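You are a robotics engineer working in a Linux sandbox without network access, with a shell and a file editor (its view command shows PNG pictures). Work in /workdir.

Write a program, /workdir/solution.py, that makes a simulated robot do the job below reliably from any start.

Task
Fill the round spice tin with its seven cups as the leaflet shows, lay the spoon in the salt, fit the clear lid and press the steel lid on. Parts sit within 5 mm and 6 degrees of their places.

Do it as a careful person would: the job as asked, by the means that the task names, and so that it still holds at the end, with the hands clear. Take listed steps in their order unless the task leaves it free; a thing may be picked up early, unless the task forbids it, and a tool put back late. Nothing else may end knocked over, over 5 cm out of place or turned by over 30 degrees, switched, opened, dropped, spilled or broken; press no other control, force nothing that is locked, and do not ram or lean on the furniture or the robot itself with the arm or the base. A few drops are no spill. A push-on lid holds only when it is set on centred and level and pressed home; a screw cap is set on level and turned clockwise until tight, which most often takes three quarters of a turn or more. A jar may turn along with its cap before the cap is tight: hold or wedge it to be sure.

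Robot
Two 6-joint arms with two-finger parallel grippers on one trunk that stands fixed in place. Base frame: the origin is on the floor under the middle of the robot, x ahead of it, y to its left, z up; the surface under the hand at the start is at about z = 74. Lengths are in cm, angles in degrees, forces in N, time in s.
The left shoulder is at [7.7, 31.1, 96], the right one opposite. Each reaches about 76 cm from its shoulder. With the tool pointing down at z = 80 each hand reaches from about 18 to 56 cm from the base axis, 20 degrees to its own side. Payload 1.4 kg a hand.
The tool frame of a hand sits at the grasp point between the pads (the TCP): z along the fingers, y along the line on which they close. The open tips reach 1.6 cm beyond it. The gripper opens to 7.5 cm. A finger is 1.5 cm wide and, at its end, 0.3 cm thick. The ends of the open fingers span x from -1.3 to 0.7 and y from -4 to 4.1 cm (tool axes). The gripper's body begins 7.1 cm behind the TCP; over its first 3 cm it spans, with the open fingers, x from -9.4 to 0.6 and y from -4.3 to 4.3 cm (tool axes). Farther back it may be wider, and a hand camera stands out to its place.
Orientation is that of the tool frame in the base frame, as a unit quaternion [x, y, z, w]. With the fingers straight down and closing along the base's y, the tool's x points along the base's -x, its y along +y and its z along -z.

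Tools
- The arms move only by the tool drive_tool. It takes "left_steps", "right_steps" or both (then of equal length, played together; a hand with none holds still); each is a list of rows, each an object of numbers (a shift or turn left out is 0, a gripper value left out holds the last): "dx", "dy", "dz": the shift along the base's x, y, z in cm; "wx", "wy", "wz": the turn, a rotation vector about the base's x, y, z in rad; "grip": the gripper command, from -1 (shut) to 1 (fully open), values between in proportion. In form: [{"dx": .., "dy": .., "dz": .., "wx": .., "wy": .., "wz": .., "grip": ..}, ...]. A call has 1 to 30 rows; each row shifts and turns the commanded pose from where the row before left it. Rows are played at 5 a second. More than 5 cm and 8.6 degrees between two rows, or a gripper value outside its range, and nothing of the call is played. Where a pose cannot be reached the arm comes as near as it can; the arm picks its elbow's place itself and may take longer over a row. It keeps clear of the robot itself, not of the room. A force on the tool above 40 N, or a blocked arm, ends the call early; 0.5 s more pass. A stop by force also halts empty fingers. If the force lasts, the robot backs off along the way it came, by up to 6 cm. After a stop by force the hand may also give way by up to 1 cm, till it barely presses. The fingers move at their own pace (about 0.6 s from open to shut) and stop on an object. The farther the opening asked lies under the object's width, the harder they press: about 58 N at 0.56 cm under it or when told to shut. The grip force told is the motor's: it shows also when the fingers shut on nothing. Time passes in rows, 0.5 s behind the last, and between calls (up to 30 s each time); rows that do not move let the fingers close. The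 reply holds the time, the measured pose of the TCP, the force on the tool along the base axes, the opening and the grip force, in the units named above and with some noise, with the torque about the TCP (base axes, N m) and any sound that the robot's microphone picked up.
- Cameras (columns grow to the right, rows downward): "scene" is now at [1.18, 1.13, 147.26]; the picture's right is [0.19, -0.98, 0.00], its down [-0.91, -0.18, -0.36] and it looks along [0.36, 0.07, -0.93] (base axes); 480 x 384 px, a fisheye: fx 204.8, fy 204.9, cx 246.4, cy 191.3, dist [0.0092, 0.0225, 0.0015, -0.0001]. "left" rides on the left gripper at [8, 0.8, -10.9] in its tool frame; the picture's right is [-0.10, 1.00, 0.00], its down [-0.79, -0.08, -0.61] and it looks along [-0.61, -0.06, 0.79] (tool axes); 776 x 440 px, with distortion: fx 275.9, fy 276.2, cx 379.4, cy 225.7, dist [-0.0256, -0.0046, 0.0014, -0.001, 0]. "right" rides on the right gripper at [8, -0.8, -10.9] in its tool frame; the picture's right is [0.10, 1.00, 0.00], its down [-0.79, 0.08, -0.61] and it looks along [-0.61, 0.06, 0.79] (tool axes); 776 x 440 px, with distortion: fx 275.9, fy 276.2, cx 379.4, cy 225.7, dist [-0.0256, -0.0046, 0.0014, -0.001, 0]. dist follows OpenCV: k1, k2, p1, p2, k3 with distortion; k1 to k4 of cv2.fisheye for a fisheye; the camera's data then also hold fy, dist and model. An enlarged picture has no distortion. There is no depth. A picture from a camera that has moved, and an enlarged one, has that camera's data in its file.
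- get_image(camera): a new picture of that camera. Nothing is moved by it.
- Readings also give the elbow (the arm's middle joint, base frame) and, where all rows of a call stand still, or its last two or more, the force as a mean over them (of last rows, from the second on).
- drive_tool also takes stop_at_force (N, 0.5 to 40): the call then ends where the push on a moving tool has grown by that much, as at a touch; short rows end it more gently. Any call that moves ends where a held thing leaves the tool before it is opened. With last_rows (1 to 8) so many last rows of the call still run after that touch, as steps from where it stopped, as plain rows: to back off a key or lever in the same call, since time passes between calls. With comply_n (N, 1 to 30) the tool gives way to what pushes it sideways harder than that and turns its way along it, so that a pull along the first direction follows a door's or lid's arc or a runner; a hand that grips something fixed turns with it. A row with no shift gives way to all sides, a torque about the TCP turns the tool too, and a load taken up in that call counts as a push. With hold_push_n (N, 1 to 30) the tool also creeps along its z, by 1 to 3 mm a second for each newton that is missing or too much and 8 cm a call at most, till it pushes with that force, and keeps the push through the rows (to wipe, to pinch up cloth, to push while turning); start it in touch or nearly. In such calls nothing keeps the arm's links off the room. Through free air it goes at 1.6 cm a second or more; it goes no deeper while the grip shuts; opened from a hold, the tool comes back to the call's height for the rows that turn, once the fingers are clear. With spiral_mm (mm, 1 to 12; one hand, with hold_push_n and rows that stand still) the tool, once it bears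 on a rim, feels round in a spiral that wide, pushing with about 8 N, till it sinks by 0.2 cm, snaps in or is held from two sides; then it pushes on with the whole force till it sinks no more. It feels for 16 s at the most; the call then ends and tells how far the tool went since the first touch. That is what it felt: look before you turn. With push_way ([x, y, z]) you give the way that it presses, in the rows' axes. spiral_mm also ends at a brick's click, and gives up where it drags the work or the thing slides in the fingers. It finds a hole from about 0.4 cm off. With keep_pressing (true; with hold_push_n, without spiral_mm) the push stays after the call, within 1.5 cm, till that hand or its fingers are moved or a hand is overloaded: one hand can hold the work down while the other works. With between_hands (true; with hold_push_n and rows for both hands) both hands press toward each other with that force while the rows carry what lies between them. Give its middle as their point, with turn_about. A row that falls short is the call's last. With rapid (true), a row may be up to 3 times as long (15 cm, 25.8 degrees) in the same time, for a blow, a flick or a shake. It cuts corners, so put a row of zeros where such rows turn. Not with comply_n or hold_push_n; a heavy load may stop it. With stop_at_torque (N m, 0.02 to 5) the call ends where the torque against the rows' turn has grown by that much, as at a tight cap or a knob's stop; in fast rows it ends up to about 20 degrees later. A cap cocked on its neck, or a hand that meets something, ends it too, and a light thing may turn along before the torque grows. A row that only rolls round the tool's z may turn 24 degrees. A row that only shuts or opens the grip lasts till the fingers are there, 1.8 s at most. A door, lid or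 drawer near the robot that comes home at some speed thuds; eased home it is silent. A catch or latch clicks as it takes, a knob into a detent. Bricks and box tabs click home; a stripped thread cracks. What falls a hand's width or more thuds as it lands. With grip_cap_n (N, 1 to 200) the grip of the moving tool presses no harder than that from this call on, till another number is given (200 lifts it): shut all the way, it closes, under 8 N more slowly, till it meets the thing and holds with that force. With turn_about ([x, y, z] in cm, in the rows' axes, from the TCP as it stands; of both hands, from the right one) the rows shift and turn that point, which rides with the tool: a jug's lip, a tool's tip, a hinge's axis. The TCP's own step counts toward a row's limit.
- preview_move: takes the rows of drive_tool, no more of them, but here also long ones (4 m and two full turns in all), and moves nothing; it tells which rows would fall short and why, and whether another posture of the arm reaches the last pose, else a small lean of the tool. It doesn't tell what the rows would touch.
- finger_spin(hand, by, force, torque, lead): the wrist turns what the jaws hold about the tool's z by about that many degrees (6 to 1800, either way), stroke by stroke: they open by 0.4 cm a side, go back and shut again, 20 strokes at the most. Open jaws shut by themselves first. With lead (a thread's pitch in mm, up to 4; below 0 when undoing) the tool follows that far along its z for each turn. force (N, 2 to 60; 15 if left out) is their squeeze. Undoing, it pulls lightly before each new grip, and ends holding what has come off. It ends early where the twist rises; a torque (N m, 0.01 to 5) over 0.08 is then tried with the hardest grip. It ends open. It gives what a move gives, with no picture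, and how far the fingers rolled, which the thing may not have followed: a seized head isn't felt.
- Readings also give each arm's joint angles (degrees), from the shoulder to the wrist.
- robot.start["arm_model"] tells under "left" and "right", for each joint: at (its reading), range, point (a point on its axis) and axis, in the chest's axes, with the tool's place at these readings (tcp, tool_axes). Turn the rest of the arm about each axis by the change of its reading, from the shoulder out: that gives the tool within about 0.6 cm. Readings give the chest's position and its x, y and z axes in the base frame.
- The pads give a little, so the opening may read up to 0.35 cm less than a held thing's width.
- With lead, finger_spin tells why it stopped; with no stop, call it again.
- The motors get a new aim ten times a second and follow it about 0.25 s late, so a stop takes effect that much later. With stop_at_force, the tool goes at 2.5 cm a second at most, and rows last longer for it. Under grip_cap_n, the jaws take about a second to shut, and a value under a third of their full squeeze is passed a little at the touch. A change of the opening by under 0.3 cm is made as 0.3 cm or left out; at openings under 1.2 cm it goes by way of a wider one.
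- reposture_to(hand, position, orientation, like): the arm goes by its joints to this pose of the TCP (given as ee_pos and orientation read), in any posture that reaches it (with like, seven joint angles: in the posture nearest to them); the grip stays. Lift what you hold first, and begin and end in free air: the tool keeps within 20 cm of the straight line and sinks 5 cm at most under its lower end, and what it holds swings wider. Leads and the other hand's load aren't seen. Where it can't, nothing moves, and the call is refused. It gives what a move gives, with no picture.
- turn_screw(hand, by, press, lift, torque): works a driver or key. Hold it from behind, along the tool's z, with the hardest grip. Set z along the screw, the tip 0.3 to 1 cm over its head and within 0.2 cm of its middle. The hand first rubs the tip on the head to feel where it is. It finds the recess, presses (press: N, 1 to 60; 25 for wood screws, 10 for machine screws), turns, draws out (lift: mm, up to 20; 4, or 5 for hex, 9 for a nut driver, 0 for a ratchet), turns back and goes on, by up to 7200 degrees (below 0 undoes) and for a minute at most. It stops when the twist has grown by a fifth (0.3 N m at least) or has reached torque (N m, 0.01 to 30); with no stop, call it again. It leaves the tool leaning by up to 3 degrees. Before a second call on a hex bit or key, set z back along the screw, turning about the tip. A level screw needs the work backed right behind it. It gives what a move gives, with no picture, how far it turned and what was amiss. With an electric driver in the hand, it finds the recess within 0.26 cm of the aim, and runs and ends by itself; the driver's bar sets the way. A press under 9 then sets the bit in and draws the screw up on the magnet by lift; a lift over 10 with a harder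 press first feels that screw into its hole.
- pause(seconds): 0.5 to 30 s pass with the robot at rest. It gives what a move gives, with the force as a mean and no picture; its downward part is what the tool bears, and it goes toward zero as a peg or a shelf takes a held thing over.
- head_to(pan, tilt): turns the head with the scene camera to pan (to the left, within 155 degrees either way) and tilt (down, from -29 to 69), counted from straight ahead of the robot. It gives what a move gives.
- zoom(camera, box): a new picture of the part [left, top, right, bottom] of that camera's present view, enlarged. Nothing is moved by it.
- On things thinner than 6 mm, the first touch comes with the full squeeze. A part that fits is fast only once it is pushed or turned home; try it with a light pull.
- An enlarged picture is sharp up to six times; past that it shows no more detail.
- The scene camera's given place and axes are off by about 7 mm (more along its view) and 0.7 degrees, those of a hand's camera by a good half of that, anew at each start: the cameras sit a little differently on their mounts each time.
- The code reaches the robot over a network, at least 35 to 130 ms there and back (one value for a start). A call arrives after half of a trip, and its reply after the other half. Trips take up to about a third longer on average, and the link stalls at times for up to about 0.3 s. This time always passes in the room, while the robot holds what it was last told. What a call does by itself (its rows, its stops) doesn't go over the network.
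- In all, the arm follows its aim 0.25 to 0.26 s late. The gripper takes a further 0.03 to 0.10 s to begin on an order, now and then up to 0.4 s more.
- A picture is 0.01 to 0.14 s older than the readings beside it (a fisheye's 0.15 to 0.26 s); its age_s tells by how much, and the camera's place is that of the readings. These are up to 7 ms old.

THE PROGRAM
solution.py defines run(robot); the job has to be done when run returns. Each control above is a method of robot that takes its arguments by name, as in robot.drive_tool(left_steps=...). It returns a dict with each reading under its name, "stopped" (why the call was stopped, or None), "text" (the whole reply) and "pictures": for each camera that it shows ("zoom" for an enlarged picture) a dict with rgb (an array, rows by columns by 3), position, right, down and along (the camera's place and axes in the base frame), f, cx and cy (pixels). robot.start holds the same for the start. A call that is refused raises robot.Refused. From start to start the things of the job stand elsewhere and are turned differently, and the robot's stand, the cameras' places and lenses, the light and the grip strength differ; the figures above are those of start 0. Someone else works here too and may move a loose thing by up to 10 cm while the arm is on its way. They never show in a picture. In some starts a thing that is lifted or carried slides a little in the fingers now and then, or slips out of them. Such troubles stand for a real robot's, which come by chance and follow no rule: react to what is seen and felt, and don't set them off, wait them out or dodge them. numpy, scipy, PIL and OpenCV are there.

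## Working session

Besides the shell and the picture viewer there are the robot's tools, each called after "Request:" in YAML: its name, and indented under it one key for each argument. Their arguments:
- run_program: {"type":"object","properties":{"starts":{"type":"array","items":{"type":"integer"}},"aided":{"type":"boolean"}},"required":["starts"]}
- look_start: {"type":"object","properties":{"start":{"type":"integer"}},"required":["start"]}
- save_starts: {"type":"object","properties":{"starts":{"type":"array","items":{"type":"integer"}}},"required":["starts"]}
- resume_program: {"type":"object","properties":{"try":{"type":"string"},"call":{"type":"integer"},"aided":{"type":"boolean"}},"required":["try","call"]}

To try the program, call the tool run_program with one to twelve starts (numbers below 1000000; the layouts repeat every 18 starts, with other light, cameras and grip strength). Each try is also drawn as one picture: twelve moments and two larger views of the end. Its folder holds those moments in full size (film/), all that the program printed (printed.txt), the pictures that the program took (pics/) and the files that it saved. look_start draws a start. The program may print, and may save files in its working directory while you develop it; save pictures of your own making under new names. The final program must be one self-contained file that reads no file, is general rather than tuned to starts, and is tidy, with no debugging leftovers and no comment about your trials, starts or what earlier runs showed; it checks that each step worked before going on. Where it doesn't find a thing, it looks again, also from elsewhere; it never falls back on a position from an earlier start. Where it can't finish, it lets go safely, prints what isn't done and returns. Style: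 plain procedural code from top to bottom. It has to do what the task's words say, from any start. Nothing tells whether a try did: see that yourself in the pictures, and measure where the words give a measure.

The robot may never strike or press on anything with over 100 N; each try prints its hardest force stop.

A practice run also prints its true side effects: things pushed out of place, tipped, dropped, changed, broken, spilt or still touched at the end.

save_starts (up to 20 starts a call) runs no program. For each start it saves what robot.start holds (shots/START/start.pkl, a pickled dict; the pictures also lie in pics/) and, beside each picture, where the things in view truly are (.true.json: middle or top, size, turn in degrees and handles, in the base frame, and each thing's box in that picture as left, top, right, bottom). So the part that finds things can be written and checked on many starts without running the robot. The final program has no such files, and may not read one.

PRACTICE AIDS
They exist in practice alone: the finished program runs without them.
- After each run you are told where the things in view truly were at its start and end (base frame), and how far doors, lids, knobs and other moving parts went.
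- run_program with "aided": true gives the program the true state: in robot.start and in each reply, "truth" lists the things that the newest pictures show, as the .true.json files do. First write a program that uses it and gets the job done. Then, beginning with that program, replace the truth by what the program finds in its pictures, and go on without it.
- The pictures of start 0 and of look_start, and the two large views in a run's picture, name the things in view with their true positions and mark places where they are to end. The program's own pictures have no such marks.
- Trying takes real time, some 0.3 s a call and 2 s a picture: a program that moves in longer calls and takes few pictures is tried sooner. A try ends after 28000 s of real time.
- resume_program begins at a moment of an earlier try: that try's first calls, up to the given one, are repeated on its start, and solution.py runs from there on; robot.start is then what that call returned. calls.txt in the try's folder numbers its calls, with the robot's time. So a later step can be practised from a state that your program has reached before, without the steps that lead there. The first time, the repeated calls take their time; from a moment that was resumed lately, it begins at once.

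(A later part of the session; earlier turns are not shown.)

```bash
cd /workdir && ls && wc -l src/* && cat src/10_base.py src/20_vision.py
```

```text
build.py
data.py
ed.py
f1.py
lg.sh
lib.py
lib0.py
log.txt
mont.py
old
pics
runs
shots
show.py
solution.py
src
start0
sv.sh
t1.py
t10.py
t11.py
t12.py
t13.py
t14.py
t15.py
t16.py
t17.py
t18.py
t19.py
t2.py
t20.py
t21.py
t22.py
t23.py
t24.py
t25.py
t3.py
t30.py
t31.py
t32.py
t33.py
t4.py
t5.py
t6.py
t7.py
t8.py
t9.py
tab.py
vis.py
x1.py
x2.py
x3.py
x4.py
x5.py
x6.py
x7.py
x8.py
   35 src/05_dbg.txt
  173 src/10_base.py
  195 src/20_vision.py
   61 src/22_things.py
  147 src/24_motion.py
  226 src/25_survey.py
   97 src/30_hand.py
  125 src/40_plan.py
  174 src/50_handle.py
   65 src/60_cups.py
  116 src/70_spoon.py
  102 src/80_lids.py
   40 src/90_run.py
 1556 total
"""Fill the round spice tin as its leaflet shows, lay the spoon in the salt and put both lids on.

The head camera finds the things. Every grip and every setting down is then steered by the hand's
own camera, which measures the round rims against the fingertips. Lengths are in cm.
"""
import cv2
import numpy as np
from scipy.optimize import linear_sum_assignment
from scipy.spatial.transform import Rotation

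UP, ZERO = np.array([0.0, 0.0, 1.0]), np.zeros(3)
HANDS = ("left", "right")
TABLE_Z = 74.0
SURVEY_X, SURVEY_Y = (12, 84), (-88, 56)

# The parts.
CUP_R, CUP_H, CUP_WALL = 2.7, 4.0, 0.14
TIN_R, TIN_H, TIN_WALL, TIN_FLOOR = 8.86, 6.8, 0.11, 0.3
BOARD_HALF, BOARD_H = 14.0, 0.8
LIDS = {"clear lid": {"top": 0.4, "knob": 1.7, "home": -2.1}, "steel lid": {"top": 1.35, "knob": 1.75, "home": 0.45}}
SPICE_TONES = {"salt": (4.9, -0.02, -0.04), "fennel": (4.11, -0.48, -0.5), "chilli": (3.66, -1.23, 0.52),
               "turmeric": (4.11, -1.69, -0.66), "cumin": (3.68, -0.57, -0.05),
               "coriander": (4.34, -0.5, -0.16), "mustard": (3.34, -0.05, 0.01)}
WOOD = -0.22
SALT_DEPTH = 1.85
KNOB_WIDTH = 2.0
BOWL_R, HANDLE_END, HANDLE_HALF, SPOON_H = 1.05, 3.35, 0.4, 0.9

# The leaflet: the salt first, in the middle; then the ring, by bearing from straight ahead.
RING_R = 5.73
RING = {"fennel": 120, "chilli": 60, "turmeric": 0, "cumin": 300, "coriander": 240, "mustard": 180}
CUPS = ("salt",) + tuple(RING)
SPOON_BEARING = -90

# A finger, in tool axes: its straight edge, its end, and how it widens and thickens from there.
EDGE_X, END_Z, END_WIDTH, END_THICK, WIDENS, THICKENS = 0.7, 1.6, 1.07, 0.3, 0.89, 0.17
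OPEN = 7.5

# Moving and looking.
HIGH = 89.0
TRUNK_X, TRUNK_Z = 15.0, 86.0
SLACK = np.array([0.17, 0.35, 0.1, 0.12, 0.17, 0.2])
STILL = {"dx": 0.0}
HEAD_POSES = ((-3, 56), (12, 50), (-18, 62))


# ---------------------------------------------------------------- geometry

def unit(v):
    v = np.asarray(v, float)
    return v / np.maximum(np.linalg.norm(v, axis=-1, keepdims=True), 1e-12)


def dot(a, b):
    return (a * b).sum(-1)


def size(v):
    return float(np.linalg.norm(v))


def turn(vector):
    return Rotation.from_rotvec(vector).as_matrix()


def turn_vector(rot):
    return Rotation.from_matrix(rot).as_rotvec()


def angle(a, b):
    return float(np.degrees(np.arccos(np.clip(unit(a) @ unit(b), -1, 1))))


def swing(a, b):
    """The least turn that takes direction a to direction b."""
    return turn(unit(np.cross(a, b)) * np.radians(angle(a, b)))


def heading(degrees):
    a = np.radians(degrees)
    return np.stack([np.cos(a), np.sin(a), 0 * a], -1)


def spin(degrees):
    return turn(np.radians(degrees) * UP)


def bearing(v):
    return float(np.degrees(np.arctan2(v[1], v[0])))


def wrap(degrees):
    return (degrees + 180) % 360 - 180


def level(v):
    return np.asarray(v) * [1, 1, 0]


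def basis(normal):
    u = unit(np.cross([0.0, 1.0, 0.0], normal))
    return u, np.cross(normal, u)


def circle(centre, normal, radius, count):
    a = np.arange(count)[:, None] * 2 * np.pi / count
    u, v = basis(normal)
    return centre[..., None, :] + radius * (np.cos(a) * u[..., None, :] + np.sin(a) * v[..., None, :])


def tool_turn(yaw, pitch):
    """The tool pointing down with its camera behind, then pitched ahead and turned to this heading."""
    ahead, c, s = heading(yaw), np.cos(np.radians(pitch)), np.sin(np.radians(pitch))
    return np.stack([-c * ahead - s * UP, np.cross(UP, ahead), s * ahead - c * UP], -1)


def climb(score, limits):
    """The best point within +-limits, by a random search that narrows."""
    rng = np.random.default_rng(0)
    x = rng.uniform(-1, 1, (12000, len(limits))) * limits
    x = x[np.argsort(-score(x))[:24]]
    for spread in np.geomspace(0.15, 0.007, 14):
        y = x[:, None] + rng.normal(size=(len(x), 30, len(limits))) * limits * spread
        y[:, 0] = x
        s = score(y.reshape(-1, len(limits))).reshape(len(x), -1)
        x = y[np.arange(len(x)), s.argmax(1)]
    return x[s.max(1).argmax()]


# ---------------------------------------------------------------- the arms

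def read_arm(model, chest):
    used = [0, 1, 3, 4, 5, 6]
    arm = {key: np.array(model[key], float)[used] for key in ("at", "range", "point", "axis")}
    arm.update(point=arm["point"] + chest, axis=unit(arm["axis"]), home=np.array(model["tcp"]) + chest,
               home_rot=Rotation.from_matrix(np.array(model["tool_axes"]).T).as_matrix())
    tcp, rot, points = forward(arm, [0, 0, 90, 0, 90, 0])
    wrist = np.array([points[4][0], points[4][1], points[5][2]])
    fore = points[3] - points[2]
    arm.update(shoulder=np.array([*points[0][:2], points[1][2]]), stand_off=points[1][0] - points[0][0],
               upper=size(points[2] - points[1]), fore=size(fore), crank=np.arctan2(fore[2], fore[0]),
               link=wrist[0] - points[3][0], wrist=rot.T @ (wrist - tcp), sense=np.sign(arm["axis"][0][2]))
    return arm


def forward(arm, angles):
    rot, shift, points = np.eye(3), np.zeros(3), []
    for point, axis, at, q in zip(arm["point"], arm["axis"], arm["at"], angles):
        points.append(rot @ point + shift)
        step = turn(rot @ axis * np.radians(q - at))
        rot, shift = step @ rot, step @ (shift - points[-1]) + points[-1]
    return rot @ arm["home"] + shift, rot @ arm["home_rot"], points


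def inverse(arm, pos, rot):
    """Joint angles for poses, and the room left to the nearest limit (below 0: out of reach)."""
    wrist = pos + rot @ arm["wrist"] - arm["shoulder"]
    out, z = unit(level(wrist)), rot[..., 2]
    dip = np.arctan2(-z[..., 2], dot(z, out))
    x = dot(wrist, out) - arm["stand_off"] - arm["link"] * np.cos(dip)
    h = wrist[..., 2] + arm["link"] * np.sin(dip)
    a, b, span = arm["upper"], arm["fore"], np.hypot(x, h)
    bend = np.arccos(np.clip((span ** 2 - a * a - b * b) / (2 * a * b), -1, 1))
    lean = np.arctan2(x, h) - np.arctan2(b * np.sin(bend), a + b * np.cos(bend))
    elbow = bend + arm["crank"]
    under = -np.sin(dip)[..., None] * out - np.cos(dip)[..., None] * UP
    q = np.stack([arm["sense"] * np.arctan2(out[..., 1], out[..., 0]), lean, elbow,
                  dip - lean - elbow + np.pi / 2,
                  np.pi / 2 - arm["sense"] * np.arcsin(np.clip(dot(z, np.cross(UP, out)), -1, 1)),
                  arm["sense"] * np.arctan2(-dot(rot[..., 1], under), dot(rot[..., 0], under))], -1)
    q = np.degrees(q)
    room = np.minimum(q - arm["range"][:, 0], arm["range"][:, 1] - q).min(-1)
    return q, np.minimum(room, 6 * (a + b - span))


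# ---------------------------------------------------------------- pictures

def camera_axes(picture):
    return Rotation.from_matrix([picture[key] for key in ("right", "down", "along")]).as_matrix()


def tones(rgb):
    """Brightness and two colour differences, on a log scale so that the light matters little."""
    mix = np.float32([[0.33, -1, 0.6], [0.34, 0, -1.2], [0.33, 1, 0.6]])
    return np.log(rgb.astype(np.float32) + 14) @ mix


def new_view(picture, eye, axes):
    return {"rgb": picture["rgb"], "tones": cv2.GaussianBlur(tones(picture["rgb"]), (0, 0), 0.7),
            "edges": None, "eye": eye, "axes": axes, "f": picture["f"], "middle": np.array([picture["cx"], picture["cy"]])}


def project(view, points):
    p = (points - view["eye"]) @ view["axes"].T
    return view["middle"] + view["f"] * p[..., :2] / np.maximum(p[..., 2:], 1e-3)


def in_view(view, px, margin=0):
    return ((px >= margin) & (px <= np.array(view["rgb"].shape[1::-1]) - 1 - margin)).all(-1)


def sample(image, px):
    px = np.clip(px, -1e4, 1e4).astype(np.float32)
    return cv2.remap(image, px[..., 0], px[..., 1], cv2.INTER_LINEAR, borderMode=cv2.BORDER_REPLICATE)


def zoom_on(w, camera, eye, axes, points):
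    """An enlarged picture that holds these points, for a camera at this pose."""
    lens = w["lens"][camera]
    p = (points - eye) @ axes.T
    off = np.maximum(np.linalg.norm(p[:, :2], axis=1), 1e-6)
    theta = np.arctan2(off, p[:, 2])
    spread = theta * (1 + 0.02 * theta ** 2) if camera == "scene" else np.tan(np.minimum(theta, 1.3))
    px = [lens["cx"], lens["cy"]] + lens["f"] * p[:, :2] * (spread / off)[:, None]
    whole = np.array(lens["rgb"].shape[1::-1], float)
    px = np.clip(px, 0, whole)
    half = np.clip((px.max(0) - px.min(0)) / 2, 24, whole / 2)
    half = np.clip(half, half.max() / 1.75, whole / 2)
    middle = np.clip((px.max(0) + px.min(0)) / 2, half, whole - half)
    box = [int(v) for v in np.r_[np.ceil(middle - half), np.floor(middle + half)]]
    return listen(w, w["robot"].zoom(camera=camera, box=box))["pictures"]["zoom"]


def cropped(view, points):
    px = np.clip(project(view, points), 0, view["rgb"].shape[1::-1])
    left, top = np.minimum(px.min(0), np.array(view["rgb"].shape[1::-1]) - 16).astype(int)
    right, bottom = np.maximum(px.max(0), [left + 16, top + 16]).astype(int)
    view.setdefault("marks", [])  #DBG
    part = dict(view, middle=view["middle"] - [left, top], edges=None)
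    part.update({key: view[key][top:bottom, left:right] for key in ("rgb", "tones")})
    return part


def tone_at(view, points):
    return np.median(sample(view["tones"], project(view, points)[None])[0], 0)


def edge_maps(view):
    """At half size and for 8 directions across: how clearly a sharp edge passes each pixel."""
    if view["edges"] is None:
        sharp = view["tones"] - cv2.GaussianBlur(view["tones"], (0, 0), 2.5)
        gx, gy = cv2.Sobel(sharp, -1, 1, 0) / 4, cv2.Sobel(sharp, -1, 0, 1) / 4
        xx, xy, yy = (cv2.pyrDown((a * b) @ np.ones(3, np.float32)) for a, b in ((gx, gx), (gx, gy), (gy, gy)))
        grain = 0.02 + 2 * cv2.blur(np.sqrt(np.maximum((xx + yy) / 2 - np.hypot((xx - yy) / 2, xy), 0)), (7, 7))
        edges, (v, u) = [], np.mgrid[-3:4, -3:4]
        for c, s, _ in heading(np.arange(8) * 22.5):
            line = np.exp(-(c * u + s * v) ** 2 - (c * v - s * u) ** 2 / 12)
            across = float(2 * (c * c - s * s)) * (xx - yy) + float(8 * c * s) * xy - xx - yy
            edges.append(np.sqrt(np.maximum(cv2.filter2D(across, -1, line / line.sum()), 0)))
        edges = np.array(edges)
        view["edges"] = np.float32(edges / (edges + grain))
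    return view["edges"]


def way_of(across):
    return np.round(np.arctan2(across[:, 1], across[:, 0]) * 8 / np.pi).astype(int) % 8


def widened(maps, pixels):
    box = (int(pixels) | 1,) * 2
    return np.array([cv2.blur(cv2.dilate(m, np.ones(box, np.uint8)), box) for m in maps])


def edge_profiles(view, px, across, offsets):
    """How clearly an edge passes at these offsets from each point."""
    spots, along = px[:, None] + offsets[:, None] * across[:, None], across[:, None, ::-1] * [1, -1]
    tone = sum(sample(view["tones"], spots + k * along) for k in range(-3, 4, 2)) / 4
    step = np.roll(tone, -3, 1) - np.roll(tone, 3, 1)
    step[:, :3] = step[:, -3:] = 0
    step = np.maximum(np.linalg.norm(step, axis=-1) - np.linalg.norm(np.median(step, 1, keepdims=True), axis=-1), 0)
    peak = cv2.dilate(step, np.ones((1, 11), np.uint8)) + 1e-6
    return (step / peak) ** 3 * peak ** 2 / (peak ** 2 + 0.05 ** 2) * in_view(view, spots, 3)


# ---------------------------------------------------------------- fitting outlines to pictures
# An outline is an array of points by 3 by 3: each point, the line's direction there, and half the
# width of the line, if it is a band with two edges such as the top of a thin wall.

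def ring(centre, normal, radius, band=0.0, count=72):
    out = circle(np.zeros(3), normal, 1, count)
    return np.stack([centre + radius * out, np.cross(normal, out), band / 2 * out], 1)


def line(a, b, count):
    return np.array([[a + (b - a) * (k + 0.5) / count, unit(b - a), np.zeros(3)] for k in range(count)])


def moved(outline, rot, shift):
    result = outline @ rot.T
    result[:, 0] += shift
    return result


def edges_of(view, outline):
    """The outline's edges that are in view: (their points, offsets in pixels, directions across)."""
    outline = outline[in_view(view, project(view, outline[:, 0]), 4)]
    points = outline[:, 0]
    px = project(view, points)
    across = unit(project(view, points + 0.01 * outline[:, 1]) - px)[:, ::-1] * [1, -1]
    half = np.abs(dot(project(view, points + outline[:, 2]) - px, across))
    band = outline[:, 2].any(1)
    half = (np.maximum(half, 1.1) * band)[:, None] * across
    return np.r_[points, points[band]], np.r_[half, -half[band]], np.r_[across, across[band]]


def fit_outline(view, outline, limits):
    """The turn and the shift that lay an outline on the picture's edges, and the share of it that the
    picture then bears out. limits: 3 in cm and 3 in degrees, along and about the outline's axes."""
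    rng, limits = np.random.default_rng(0), np.r_[limits[:3], np.radians(limits[3:])] + 1e-6
    points, beside, across = edges_of(view, outline)
    if len(points) < 16:
        return np.eye(3), np.zeros(3), 0.0

    def pixels(x, points):
        x = x * limits
        return project(view, x[:, None, :3] + points @ turn(x[:, 3:]).transpose(0, 2, 1))

    def slopes(x):
        return dot(pixels(x + 1e-3 * np.eye(6), points) - pixels(x[None], points), across) / 1e-3

    def improve(x, score, spread, rounds):
        """Random steps, each of which moves the outline by about so many pixels."""
        for _ in range(rounds):
            y = x[:, None] + rng.normal(size=(len(x), 32, 6)) / np.hypot(gains / spread, 4) @ modes
            y[:, 0] = x
            s = (score(y.reshape(-1, 6)).reshape(len(x), -1) - 0.01 * dot(y, y) - (np.abs(y) > 1.3).any(-1))
            x = y[np.arange(len(x)), s.argmax(1)]
        return x[np.argsort(-s.max(1))], s.max()

    def rough(x):
        px = np.clip((pixels(x, points[few]) + beside[few]) / 2 + 0.5, 0, np.array(maps.shape[:0:-1]) - 1).astype(int)
        return maps[way, px[..., 1], px[..., 0]].mean(1)

    _, gains, modes = np.linalg.svd(slopes(np.zeros(6)).T / np.sqrt(len(points)), full_matrices=False)
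    few = np.unique(np.linspace(0, len(points) - 1, 91).astype(int))
    way, slack = way_of(across[few]), 2.0
    while np.prod(np.maximum(gains / slack, 1)) > 400:
        slack *= 1.6
    x, maps = rng.uniform(-1, 1, (6000, 6)), widened(edge_maps(view), slack)
    x[0] = 0
    x = x[np.argsort(0.01 * dot(x, x) - rough(x))[:64]]
    while slack > 1.9:
        maps = widened(edge_maps(view), slack)
        x = improve(x, rough, slack / 3, 3)[0][:max(len(x) * 2 // 3, 12)]
        slack /= 1.6

    def polish(x0, spreads):
        points, beside, across = edges
        profiles = edge_profiles(view, pixels(x0[None], points)[0] + beside, across, np.arange(-40, 41) / 4)
        slope, x = slopes(x0), np.tile(x0, (6, 1))
        for spread in spreads:
            smooth = cv2.GaussianBlur(profiles, (21, 1), 0.5 + 2 * spread)
            x, best = improve(x, lambda y: smooth[np.arange(len(points)), np.clip(
                40.5 + 4 * (y - x0) @ slope, 0, 80).astype(int)].mean(1), spread, 3)
        return best, x[0], profiles[np.arange(len(points)), np.clip(40.5 + 4 * (x[0] - x0) @ slope, 0, 80).astype(int)]

    def renew(x):
        rot, shift = turn(x[3:] * limits[3:]), x[:3] * limits[:3]
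        points, beside, across = edges_of(view, moved(outline, rot, shift))
        return (points - shift) @ rot, beside, across

    edges = points, beside, across = renew(x[0])
    if len(points) < 16:
        return np.eye(3), np.zeros(3), 0.0
    x = max((polish(start, (1.5, 0.8, 0.4)) for start in x[:6]), key=lambda result: result[0])[1]
    _, x, clear = polish(x, (0.5, 0.25, 0.12, 0.06))
    view.setdefault("marks", []).append((pixels(x[None], points)[0] + beside - view["middle"], clear > 0.25))  #DBG
    return turn(x[3:] * limits[3:]), x[:3] * limits[:3], float(np.minimum(2 * clear, 1).mean())
```

```bash
cd /workdir && cat src/22_things.py src/24_motion.py
```

```text
# ---------------------------------------------------------------- things
# A thing is a dict with its "outline", its "centre" (the middle of its top) and its turn "rot".

def polygon(corners, spacing):
    corners = np.array(corners, float)
    return np.concatenate([line(a, b, int(size(b - a) / spacing) + 1) for a, b in zip(corners, corners[1:])])


def kind(outline, least, slides=None, turns=(1, 1, 0), faces=ZERO):
    """least: the share of the outline that a picture must bear out. slides: how far the thing may
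    move in the fingers, along and about its axes. turns: how well a turn about each axis shows.
    faces: the side from which each point of the outline shows."""
    return {"outline": outline, "least": least, "slides": slides, "turns": np.array(turns), "faces": faces}


SPOON_TOP = np.r_[ring(ZERO, UP, BOWL_R - 0.05, 0.1, 28),
                  polygon([[x, y * HANDLE_HALF, 0] for x, y in ((BOWL_R, -1), (HANDLE_END, -1), (HANDLE_END, 1),
                                                               (BOWL_R, 1))], 0.1)]
SPOON_FOOT = polygon([[HANDLE_END, y * HANDLE_HALF, z * SPOON_H] for y, z in ((-1, 0), (-1, -1), (1, -1), (1, 0))], 0.12)
BOWL_SIDE = polygon([[x, 0, z] for x, z in ((-BOWL_R, 0), (-0.93, -0.62), (-0.6, -SPOON_H), (0.6, -SPOON_H),
                                            (0.93, -0.62), (BOWL_R, 0))], 0.15)
DISC, BEVEL, SKIRT = ring(ZERO, UP, 8.74, 0, 130), ring(-0.33 * UP, UP, 9.06, 0, 130), ring(-1.33 * UP, UP, 9.06, 0, 70)
KINDS = {
    "cup": kind(ring(ZERO, UP, CUP_R - CUP_WALL / 2, CUP_WALL, 60), 0.4, (0.8, 0.2, 0.8, 4, 14, 0)),
    "tin": kind(ring(ZERO, UP, TIN_R - TIN_WALL / 2, TIN_WALL, 150), 0.33),
    "clear lid": kind(ring(ZERO, UP, 8.22, 0.46, 120), 0.35, (0.8, 0.4, 0.8, 5, 10, 0)),
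    "steel lid": kind(np.r_[DISC, BEVEL, SKIRT], 0.35, (0.8, 0.4, 0.8, 5, 10, 0), faces=np.r_[
        0 * DISC[:, 0], unit(level(BEVEL[:, 0])) + 0.6 * UP, unit(level(SKIRT[:, 0])) - 0.2 * UP]),
    "board": kind(polygon(BOARD_HALF * np.sqrt(2) * heading(np.arange(45, 406, 90)), 1.4), 0.3),
    "spoon": kind(np.r_[SPOON_TOP, SPOON_FOOT, BOWL_SIDE], 0.45, (0.6, 0.15, 0.4, 10, 12, 0), (0.2, 0.2, 1))}


def new_thing(name, centre, rot=np.eye(3)):
    return dict(KINDS[name], centre=np.array(centre, float), rot=rot)


def outline_of(thing):
    return moved(thing["outline"], thing["rot"], thing["centre"])


def tilt_of(thing):
    return angle(thing["rot"][:, 2], UP)


def around(thing, limits):
    """Points that a picture must hold to show a thing anywhere within these limits."""
    points = thing["outline"][::3, 0]
    reach = np.add(limits[:3], 0.4 + np.abs(points).max() * np.radians(limits[5]))
    corners = reach * [[x, y, z] for x in (-1, 1) for y in (-1, 1) for z in (-0.7, 0.7)]
    return thing["centre"] + (points[:, None] + corners).reshape(-1, 3) @ thing["rot"].T


def fit_thing(view, thing, limits):
    """The thing as the picture shows it, within limits along and about its own axes."""
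    view = cropped(view, around(thing, limits))
    view.update(eye=(view["eye"] - thing["centre"]) @ thing["rot"], axes=view["axes"] @ thing["rot"])
    shows = dot(thing["faces"], view["eye"] - thing["outline"][:, 0]) >= 0
    rot, shift, cover = fit_outline(view, thing["outline"][shows], limits)
    return dict(thing, centre=thing["centre"] + thing["rot"] @ shift, rot=thing["rot"] @ rot, cover=cover)


# ---------------------------------------------------------------- moving

def listen(w, reply):
    """Keep whether the steel lid was last heard to snap home or to pop off."""
    heard = reply.get("text", "").partition("heard:")[2]
    if "snap" in heard or "pop" in heard:
        w["snapped"] = heard.rfind("snap") > heard.rfind("pop")
    if heard: dbg("HEARD", heard[:60])  #DBG
    return reply


def note(w, reply):
    """Keep what a reply tells of both hands."""
    for hand in HANDS:
        w[hand].update(pos=np.array(reply[hand + "_ee_pos"]), gap=reply[hand + "_finger_gap"],
                       rot=Rotation.from_quat(reply[hand + "_orientation"]).as_matrix())
    w["reply"] = reply  #DBG
    return listen(w, reply)


def play_rows(w, arm, rows, **options):
    reply = note(w, w["robot"].drive_tool(**{arm["hand"] + "_steps": rows}, **options))
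    if reply["stopped"]: dbg("STOPPED", reply["stopped"], reply[arm["hand"] + "_ft_force"])  #DBG
    return not reply["stopped"]


def pose_of(arm):
    """Where the tool truly is: its reading, set right by what a camera last saw."""
    return arm["pos"] + arm["offset"], arm["tilt"] @ arm["rot"]


def as_read(arm, pos, rot):
    return pos - arm["offset"], arm["tilt"].T @ rot


def forget_sightings(arm):
    """Go back to the usual error of the arm's readings, as before a move to another place."""
    arm.update(offset=np.median(arm["offsets"], 0), tilt=np.eye(3))


def drive(w, arm, path, step=2.5):
    """Lead the tool through poses as they would be read. Each joint is sent on by the slack that
    it must take up first. Tells whether the tool got through."""
    rows, pos, rot = [], arm["pos"], arm["rot"]
    joints, slack = inverse(arm, pos, rot)[0], arm["slack"]
    for next_pos, next_rot in path:
        last, joints = joints, inverse(arm, next_pos, next_rot)[0]
        slack = np.clip(slack + 4 * (joints - last), -SLACK, SLACK)
        plain, sent = forward(arm, joints), forward(arm, joints + slack - arm["slack"])
        next_pos, next_rot = next_pos + sent[0] - plain[0], sent[1] @ plain[1].T @ next_rot
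        move = np.r_[next_pos - pos, turn_vector(next_rot @ rot.T)]
        count = int(max(size(move[:3]) / step, size(move[3:]) / 0.12)) + 1
        rows += [dict(zip(("dx", "dy", "dz", "wx", "wy", "wz"), (move / count).tolist()))] * count
        pos, rot = next_pos, next_rot
    rows.append(STILL)
    done = all(play_rows(w, arm, rows[i:i + 30]) for i in range(0, len(rows), 30))
    arm["slack"] = np.clip(slack + joints - inverse(arm, arm["pos"], arm["rot"])[0], -SLACK, SLACK)
    arm["parked"] = False
    return done


def off_by(arm, pos, rot):
    """How far the tool is from a pose; height counts for less, and a degree for 0.08 cm."""
    now_pos, now_rot = pose_of(arm)
    return max(size((pos - now_pos) * [1, 1, 0.4]), 0.08 * np.degrees(size(turn_vector(rot @ now_rot.T))))


def go(w, arm, pos, rot, within):
    """Go to a pose in free air, and make up for what the soft joints leave short."""
    for _ in range(5):
        if off_by(arm, pos, rot) < within:
            break
        if not drive(w, arm, [as_read(arm, pos, rot)]):
            return False
    dbg("go", _, pos - pose_of(arm)[0], "%.2f" % off_by(arm, pos, rot))  #DBG
    return True


def creep(w, arm, pos, rot, step=0.7):
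    """Go straight to a pose in short steps, each set right by the readings. Ends where it is held up."""
    start = pose_of(arm)[0]
    count, way, short = int(size(pos - start) / step) + 1, unit(pos - start), 0.0
    for k in range(1, count + 1):
        aim, was_short = start + (pos - start) * k / count, short
        if not drive(w, arm, [as_read(arm, aim, rot)], step=1.0):
            return False
        short = (aim - pose_of(arm)[0]) @ way
        dbg("  creep", aim - pose_of(arm)[0], np.array(w["reply"][arm["hand"] + "_ft_force"]))  #DBG
        if way[2] < 0 and was_short > 0.2 and short > max(0.45, was_short + 0.5 * size(pos - start) / count):
            dbg("HELD UP", size(pos - pose_of(arm)[0]))  #DBG
            return False
    return True


def rise(w, arm, by, step=0.7):
    pos, rot = pose_of(arm)
    return creep(w, arm, pos + by * UP, rot, step)


def push_down(w, arm, force, rows, **options):
    """Let the tool sink till it pushes with this force."""
    return play_rows(w, arm, [STILL] * rows, hold_push_n=force, push_way=[0, 0, -1], **options)


def within_reach(arm, pos, rot):
    """The position, drawn toward the shoulder as far as the arm needs to reach it with ease."""
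    options = pos - np.arange(0, 12, 0.25)[:, None] * unit(level(pos - arm["shoulder"]))
    return options[np.argmax(inverse(arm, options, rot)[1] > 4)]


def yaw_of(rot):
    return bearing(rot[:, 1]) - 90


def travel(w, arm, pos, rot):
    """Rise clear of everything, swing round the shoulder and come down to a pose."""
    pos, rot = as_read(arm, pos, rot)
    ends, leans = [], []
    for p, r in ((arm["pos"], arm["rot"]), (pos, rot)):
        out = level(p - arm["shoulder"])
        ends.append([bearing(out), size(out), max(p[2], HIGH), wrap(yaw_of(r) - bearing(out))])
        leans.append(spin(-yaw_of(r)) @ r)
    first, change, lean = np.array(ends[0]), np.diff(ends, axis=0)[0], turn_vector(leans[1] @ leans[0].T)
    count = int(max(abs(change[0]) / 3, abs(change[1]) / 2.3, abs(change[0] + change[3]) / 6.5, size(lean) / 0.1)) + 1
    path = []
    for part in np.linspace(0, 1, count + 1):
        way, out, z, yaw = first + part * change
        r = spin(way + yaw) @ turn(part * lean) @ leans[0]
        path.append((within_reach(arm, level(arm["shoulder"]) + out * heading(way) + z * UP, r), r))
    return drive(w, arm, path + [(within_reach(arm, pos, rot), rot)], step=3.0)


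def set_gap(w, arm, gap, force=20):
    play_rows(w, arm, [{"grip": float(np.clip(2 * gap / OPEN - 1, -1, 1))}] + [STILL] * 4, grip_cap_n=force)
    dbg("gap", gap, arm["gap"], w["reply"][arm["hand"] + "_gripper_force"], w["reply"][arm["hand"] + "_ft_force"])  #DBG


def park(w, arm):
    """Take an empty hand out of the head camera's view."""
    if not arm["parked"] and not arm["loaded"]:
        side = np.sign(arm["shoulder"][1])
        forget_sightings(arm)
        travel(w, arm, np.array([14, 52 * side, 97]), tool_turn(70 * side, 0))
        set_gap(w, arm, OPEN)
        arm["parked"] = True
```

```bash
cd /workdir && cat src/25_survey.py src/30_hand.py
```

```text
# ---------------------------------------------------------------- the head camera

def scene_view(w, points):
    head = w["lens"]["scene"]
    picture = zoom_on(w, "scene", head["position"], camera_axes(head), points)
    view = new_view(picture, picture["position"] - w["head_error"], camera_axes(picture))
    keep(view)  #DBG
    return view


def plan_view(eye, views):
    """The whole table, as a camera at the head's place would show it looking straight down."""
    x, y = np.mgrid[SURVEY_X[1]:SURVEY_X[0]:-0.09, SURVEY_Y[1]:SURVEY_Y[0]:-0.09]
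    points, rgb = np.stack([x, y, 0 * x + 77], -1), np.zeros(x.shape + (3,), np.uint8)
    inmost = np.full(x.shape, -1e9)
    for view in views:
        px = project(view, points)
        inside = np.minimum(px, np.array(view["rgb"].shape[1::-1]) - px).min(-1)
        rgb[inside > inmost] = sample(view["rgb"], px)[inside > inmost]
        inmost = np.maximum(inside, inmost)
    picture = {"rgb": rgb, "f": (eye[2] - 77) / 0.09,
               "cx": (SURVEY_Y[1] - eye[1]) / 0.09, "cy": (SURVEY_X[1] - eye[0]) / 0.09}
    return new_view(picture, eye, -np.eye(3)[[1, 0, 2]])


def at_height(view, px, z):
    """The point at this height that a pixel shows."""
    ray = np.r_[(px - view["middle"]) / view["f"], 1] @ view["axes"]
    return view["eye"] + ray * (z - view["eye"][2]) / ray[2]


def peaks(score, count, apart):
    """The pixels where a map is highest, one from each hill."""
    score, found = score.copy(), []
    for _ in range(count):
        found.append(np.unravel_index(score.argmax(), score.shape)[::-1])
        cv2.circle(score, [int(v) for v in found[-1]], apart, -9, -1)
    return np.array(found)


def likely_places(plan, kind, z, count, yaws=(0,)):
    """Where in the plan view a thing's outline, in one of these headings, meets most edges."""
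    maps, middle, scores = widened(edge_maps(plan), 3), np.array([45, 10, z]), []
    maps = maps - 0.5 * np.array([cv2.blur(m, (21, 21)) for m in maps])
    pad = np.pad(maps, ((0, 0), (130, 130), (130, 130)))
    for yaw in yaws:
        outline = outline_of(new_thing(kind, middle, spin(yaw)))
        points, _, across = edges_of(plan, outline[::max(len(outline) // 40, 1)] * [[1], [1], [0]])
        spots = np.round((project(plan, points) - project(plan, middle)) / 2).astype(int) + 130
        scores.append(sum(pad[way, v:v + maps.shape[1], u:u + maps.shape[2]]
                          for way, (u, v) in zip(way_of(across), spots)))
    return [new_thing(kind, at_height(plan, 2 * np.array([u, v]), z), spin(yaws[np.argmax([s[v, u] for s in scores])]))
            for u, v in peaks(np.max(scores, 0), count, 18)]


def slid_to(view, thing, z):
    """The thing, moved along the line of sight to this height."""
    return dict(thing, centre=at_height(view, project(view, thing["centre"]), z))


def tone_round(view, thing, radii):
    return tone_at(view, np.concatenate([circle(thing["centre"], thing["rot"][:, 2], r, 24) for r in radii]))


def on_wood(view, thing, radii):
    return tone_round(view, thing, radii)[1] < WOOD


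def best_fit(view, guesses, limits, least):
    best = max((fit_thing(view, guess, limits) for guess in guesses), key=lambda t: t["cover"], default=None)
    return best if best and best["cover"] > least else None


def apart(a, b):
    return size(level(a - b))


def in_tin(w, place):
    return apart(place, w["tin"]["centre"]) < TIN_R


def beyond_board(w, places):
    """How far places lie outside the board's edge; below 0 they are on it."""
    return np.abs((places - w["board"]["centre"]) @ w["board"]["rot"][:, :2]).max(-1) - BOARD_HALF


def ground_at(w, place):
    return TABLE_Z + BOARD_H * (beyond_board(w, place) < 0)


def bare_spots(w, plan):
    """Spots on the board, and on the table from its near corner to the tin, that show bare wood."""
    board, steps = w["board"], np.linspace(-1, 1, 5) * (BOARD_HALF - 4.5)
    tin_y = (w["tin"]["centre"] - board["centre"]) @ board["rot"][:, 1]
    spots = [[x, y, 0] for x in steps for y in steps]
    spots += [[1 - BOARD_HALF, y * np.sign(tin_y), -BOARD_H] for y in np.arange(BOARD_HALF + 5, abs(tin_y) + 5, 4)]
    spots = board["centre"] + spots @ board["rot"].T
    woods = [sample(plan["tones"], project(plan, circle(spot, UP, 3.6, 24))[None])[0, :, 1] < WOOD for spot in spots]
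    return [spot for spot, wood in zip(spots, woods) if wood.mean() > 0.8]


def find_tin(w, plan):
    """Find the tin and the board; the tin's known height also tells how high the camera is."""
    guesses = [guess for guess in likely_places(plan, "tin", TABLE_Z + TIN_H, 3)
               if "tin" not in w or apart(guess["centre"], w["tin"]["centre"]) < 13]
    tin = best_fit(plan, guesses, (1, 1, 2.5, 0, 0, 0), 0.45)
    if not tin:
        return False
    w["head_error"] = (tin["centre"][2] - TABLE_Z - TIN_H) * UP
    plan["eye"] = plan["eye"] - w["head_error"]
    w["tin"] = dict(tin, centre=tin["centre"] - w["head_error"])
    guesses = [guess for guess in likely_places(plan, "board", TABLE_Z + BOARD_H, 3, range(-45, 45, 3))
               if on_wood(plan, guess, (4, 8, 12))]
    board = best_fit(plan, guesses[:1], (1, 1, 1, 0, 0, 3), 0.3)
    if board:
        w["board"] = slid_to(plan, board, TABLE_Z + BOARD_H)
        w["spots"] = bare_spots(w, plan)
    return bool(board)


def rim_in_sight(w, cup, eye):
    """As much of the rim of a cup in the tin as shows over the tin's wall."""
    rim, top = outline_of(cup), w["tin"]["centre"]
    passing = eye + (rim[:, 0] - eye) * (top[2] - eye[2]) / (cup["centre"][2] - eye[2])
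    return rim[np.linalg.norm(passing - top, axis=1) < TIN_R - 0.3]


def standing(w, plan, cup):
    """A cup that was roughly found, set upright on its ground unless the picture shows that it leans."""
    if not in_tin(w, cup["centre"]):
        if tilt_of(cup) > 7:
            return slid_to(plan, cup, TABLE_Z + BOARD_H / 2 + CUP_H)
        return slid_to(plan, new_thing("cup", cup["centre"]), ground_at(w, cup["centre"]) + CUP_H)
    upright = slid_to(plan, new_thing("cup", cup["centre"]), TABLE_Z + TIN_FLOOR + CUP_H)
    rim = moved(rim_in_sight(w, upright, plan["eye"]), np.eye(3), -upright["centre"])
    seen = fit_thing(plan, dict(upright, outline=rim), (0.8, 0.8, 0, 0, 0, 0))
    dbg("   standing", "%.2f %.2f %.0f" % (cup["cover"], seen["cover"], tilt_of(cup)), seen["centre"] - w["tin"]["centre"])  #DBG
    if tilt_of(cup) > 7 and seen["cover"] < cup["cover"] - 0.2:
        return slid_to(plan, cup, upright["centre"][2] + 1)
    return dict(seen, outline=cup["outline"])


def find_cups(w, plan):
    """Find the seven cups by their rims and tell them apart by the colours of their spices."""
    cups = [fit_thing(plan, guess, (0.7, 0.7, 1.2, 22, 22, 0)) for guess in likely_places(plan, "cup", 78.4, 16)
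            if in_tin(w, guess["centre"]) or on_wood(plan, guess, (3.5, 4.2))]
    seen = np.array([tone_round(plan, cup, (0.6, 1.2, 1.7)) for cup in cups]).reshape(-1, 3)
    doubt, cast = np.array([max(0.6 - cup["cover"], 0) for cup in cups]), ZERO
    for _ in range(3):
        errors = seen - np.array([SPICE_TONES[name] for name in CUPS])[:, None]
        costs = np.linalg.norm((errors - cast) * [0.4, 1, 1.5], axis=-1) + doubt + 0.02 * np.arange(len(cups))
        names, chosen = linear_sum_assignment(costs)
        cast = np.median(errors[names, chosen], 0)
    dbg("cups", costs[names, chosen], chosen, np.array([cups[k]["cover"] for k in chosen]), cast)  #DBG
    w["cups"] = {CUPS[name]: standing(w, plan, cups[k]) for name, k in zip(names, chosen) if costs[name, k] < 0.65}
    return len(w["cups"]) == len(CUPS)


def grey_patches(view, place, count):
    """Points at the height of a place where the picture has grey patches the size of the spoon's bowl."""
    scale = view["f"] / ((place - view["eye"]) @ view["axes"][2])
    blue = cv2.GaussianBlur(view["tones"][..., 1], (0, 0), 0.25 * scale)
    patches = cv2.morphologyEx(blue, cv2.MORPH_TOPHAT, np.ones((int(2.6 * scale) | 1,) * 2, np.uint8))
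    patches = cv2.GaussianBlur(patches, (0, 0), 0.35 * scale)
    return [at_height(view, px, place[2]) for px in peaks(patches, count, int(1.5 * scale))]


def fit_spoon(view, bowls, yaws, depth, outline):
    """The spoon with its bowl at one of these places, by its outline and by the grey within its bowl."""
    guesses = [dict(new_thing("spoon", bowl, spin(yaw) @ turn([roll, 0, 0])), outline=outline)
               for bowl in bowls for yaw in yaws for roll in (-0.7, 0, 0.7)]
    spoons = [fit_thing(view, guess, (0.6, 0.6, depth, 24, 18, 18)) for guess in guesses]
    for spoon in spoons:
        out = heading(np.linspace(45, 315, 24)) @ spoon["rot"].T
        inside, outside = sample(view["tones"], project(view, spoon["centre"] + [0.8 * out, 1.35 * out]))[..., 1]
        spoon["cover"] = 0.7 * spoon["cover"] + 0.3 * np.clip((inside - outside) / 0.3, 0, 1).mean()
    best = max(spoons, key=lambda spoon: spoon["cover"], default=None)
    return best if best and best["cover"] > 0.55 else None


def find_spoon(w, plan):
    """Find the spoon on the board or on the table round the board and the tin."""
    bowls = [bowl for bowl in grey_patches(plan, w["board"]["centre"] + 0.5 * UP, 90)
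             if TIN_R + 1 < apart(bowl, w["tin"]["centre"]) and (beyond_board(w, bowl) < 14
                                                                or apart(bowl, w["tin"]["centre"]) < 24)
             and on_wood(plan, new_thing("spoon", bowl), (1.8, 2.4))
             and all(apart(bowl, cup["centre"]) > CUP_R + 2 for cup in w["cups"].values())]
    w["spoon"] = fit_spoon(plan, bowls[:3], range(0, 360, 30), 0.1, SPOON_TOP)
    return bool(w["spoon"])


def find_lid(w, plan, kind):
    """Find a lid that lies outside the tin."""
    guesses = [guess for guess in likely_places(plan, kind, TABLE_Z + 0.5 + LIDS[kind]["top"], 4)
               if apart(guess["centre"], w["tin"]["centre"]) > 2 * TIN_R - 2]
    guesses = [guess for guess in guesses if has_knob(plan, guess, kind)]
    w[kind] = best_fit(plan, guesses, (1, 1, 1.5, 4, 4, 0), 0.5)
    return bool(w[kind])


def has_knob(view, lid, kind):
    knob = dict(lid, centre=lid["centre"] + 0.6 * LIDS[kind]["knob"] * UP)
    return tone_round(view, knob, (0.3, 0.6))[0] < tone_round(view, knob, (2.5, 3.5))[0] - 0.2


def survey(w, find=None, *what):
    """Picture the whole table and find the tin and what is asked for; if need be, with the head turned."""
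    for hand in HANDS:
        park(w, w[hand])
    for pan, tilt in HEAD_POSES:
        if w["head"] != (pan, tilt):
            w["robot"].head_to(pan=pan, tilt=tilt)
            w["robot"].pause(seconds=0.5)
            w["head"], w["lens"]["scene"] = (pan, tilt), w["robot"].get_image(camera="scene")["pictures"]["scene"]
        w["head_error"] = ZERO
        tiles = [scene_view(w, np.array([[x + a, y + b, 77.0] for a in (-1, 18, 37) for b in (-1, 18, 37)]))
                 for x in range(*SURVEY_X, 36) for y in range(*SURVEY_Y, 36)]
        del VIEWS[-8:]  #DBG
        plan = plan_view(tiles[0]["eye"], tiles)
        keep(plan)  #DBG
        if find_tin(w, plan) and (not find or find(w, plan, *what)):
            return True
        dbg("SURVEY FAILED")  #DBG
    return False


# ---------------------------------------------------------------- the hand's camera

def hand_view(w, arm, points):
    """An enlarged picture of these points by the hand's camera."""
    pos, rot = pose_of(arm)
    picture = zoom_on(w, arm["hand"], pos + rot @ arm["eye"], arm["axes"] @ rot.T, points)
    arm["rot"] = camera_axes(picture).T @ arm["axes"]
    arm["pos"] = picture["position"] - arm["rot"] @ arm["eye_as_read"]
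    pos, rot = pose_of(arm)
    view = new_view(picture, pos + rot @ arm["eye"], arm["axes"] @ rot.T)
    keep(view)  #DBG
    return view


def finger_outline(gap):
    """The edges of both fingertips, in tool axes."""
    corners = np.array([[EDGE_X, gap / 2 + END_THICK + 1.6 * THICKENS, END_Z - 1.6],
                        [EDGE_X, gap / 2 + END_THICK, END_Z], [EDGE_X, gap / 2, END_Z],
                        [EDGE_X - END_WIDTH, gap / 2, END_Z], [EDGE_X - END_WIDTH - WIDENS, gap / 2, END_Z - 1]])
    one = np.concatenate([line(a, b, count) for a, b, count in zip(corners, corners[1:], (10, 6, 6, 6))])
    return np.r_[one, one * [1, -1, 1]]


def sight_fingers(w, arm):
    """Find where the camera sits on the hand from the outline of the open fingertips."""
    pos, rot = pose_of(arm)
    outline = finger_outline(arm["gap"])
    points = outline[:, 0]
    view = hand_view(w, arm, pos + np.r_[points * [1, 1.35, 1] + [1.5, 0, 1], points - [1.5, 0, 1]] @ rot.T)
    view.update(eye=arm["eye_as_read"], axes=arm["axes"], tones=cv2.GaussianBlur(view["tones"], (0, 0), 1.0))
    across = unit(project(view, points + 0.01 * outline[:, 1]) - project(view, points))[:, ::-1] * [2.5, -2.5]
    arm["fingers"].append((view, points, across))

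    def score(shifts):
        total = 0
        for seen, edge, out in arm["fingers"]:
            px = project(seen, edge - shifts[:, None])
            step = np.linalg.norm(sample(seen["tones"], px + out) - sample(seen["tones"], px - out), axis=-1)
            total = total + (step / (step + 0.6)).mean(1)
        return total

    shift = climb(score, [1.3, 1.3, 1.3])
    arm["eye"] = arm["eye_as_read"] + shift
    view["marks"].append((project(view, points - shift) - view["middle"], np.ones(len(points), bool)))  #DBG
    dbg("fingers", arm["hand"], shift, score(shift[None]) / len(arm["fingers"]))  #DBG


def correct(arm, seen, known):
    """Set the hand's pose right: what seemed to lie at one pose lies at another."""
    fix = known["rot"] @ seen["rot"].T
    dbg("   fix", (known["centre"] - seen["centre"]), np.degrees(turn_vector(fix)), "cover %.2f" % seen.get("cover", 0))  #DBG
    arm["offset"] = known["centre"] + fix @ (pose_of(arm)[0] - seen["centre"]) - arm["pos"]
    arm["tilt"] = fix @ arm["tilt"]


def locate(w, arm, thing, reach, tilt):
    """Tie the hand's pose to a thing whose place is known. Tells whether the thing was seen."""
    limits = np.r_[reach, reach, 0.7 * reach + 0.1, tilt * thing["turns"]]
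    seen = fit_thing(hand_view(w, arm, around(thing, limits)), thing, limits)
    if seen["cover"] > thing["least"]:
        correct(arm, seen, thing)
    else: dbg("NOT SEEN", seen["cover"], seen["centre"] - thing["centre"])  #DBG
    return seen["cover"] > thing["least"]


def tin_and_cups(w, arm):
    """The tin's rim and as much of its cups' rims as the hand's camera can see, as one thing."""
    pos, rot = pose_of(arm)
    tin, eye = w["tin"], pos + rot @ arm["eye"]
    rims = [rim_in_sight(w, cup, eye) for cup in w["cups"].values() if in_tin(w, cup["centre"])]
    ring_begun = any(apart(rim[:, 0].mean(0), tin["centre"]) > CUP_R for rim in rims if len(rim) > 15)
    return dict(tin, outline=moved(np.concatenate([outline_of(tin)] + rims), np.eye(3), -tin["centre"]), least=0.25,
                turns=np.array([1, 1, ring_begun]))


def held_thing(arm):
    pos, rot = pose_of(arm)
    return dict(arm["hold"], centre=pos + rot @ arm["hold"]["centre"], rot=rot @ arm["hold"]["rot"])


def holding(arm):
    return arm["loaded"] and abs(arm["gap"] + 0.1 - arm["hold"]["width"]) < 0.4


def sight_held(w, arm):
    """See how the thing lies in the fingers. Tells whether it is there."""
    if not holding(arm):
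        return False
    limits = arm["hold"]["slides"]
    view = hand_view(w, arm, around(held_thing(arm), limits))
    seen, (pos, rot) = fit_thing(view, held_thing(arm), limits), pose_of(arm)
    dbg("   held", (seen["centre"] - pos) @ rot - arm["hold"]["centre"], np.degrees(turn_vector(arm["hold"]["rot"].T @ rot.T @ seen["rot"])), "cover %.2f" % seen["cover"], arm["gap"])  #DBG
    if seen["cover"] > seen["least"]:
        arm["hold"] = dict(seen, centre=(seen["centre"] - pos) @ rot, rot=rot.T @ seen["rot"])
    return True
```

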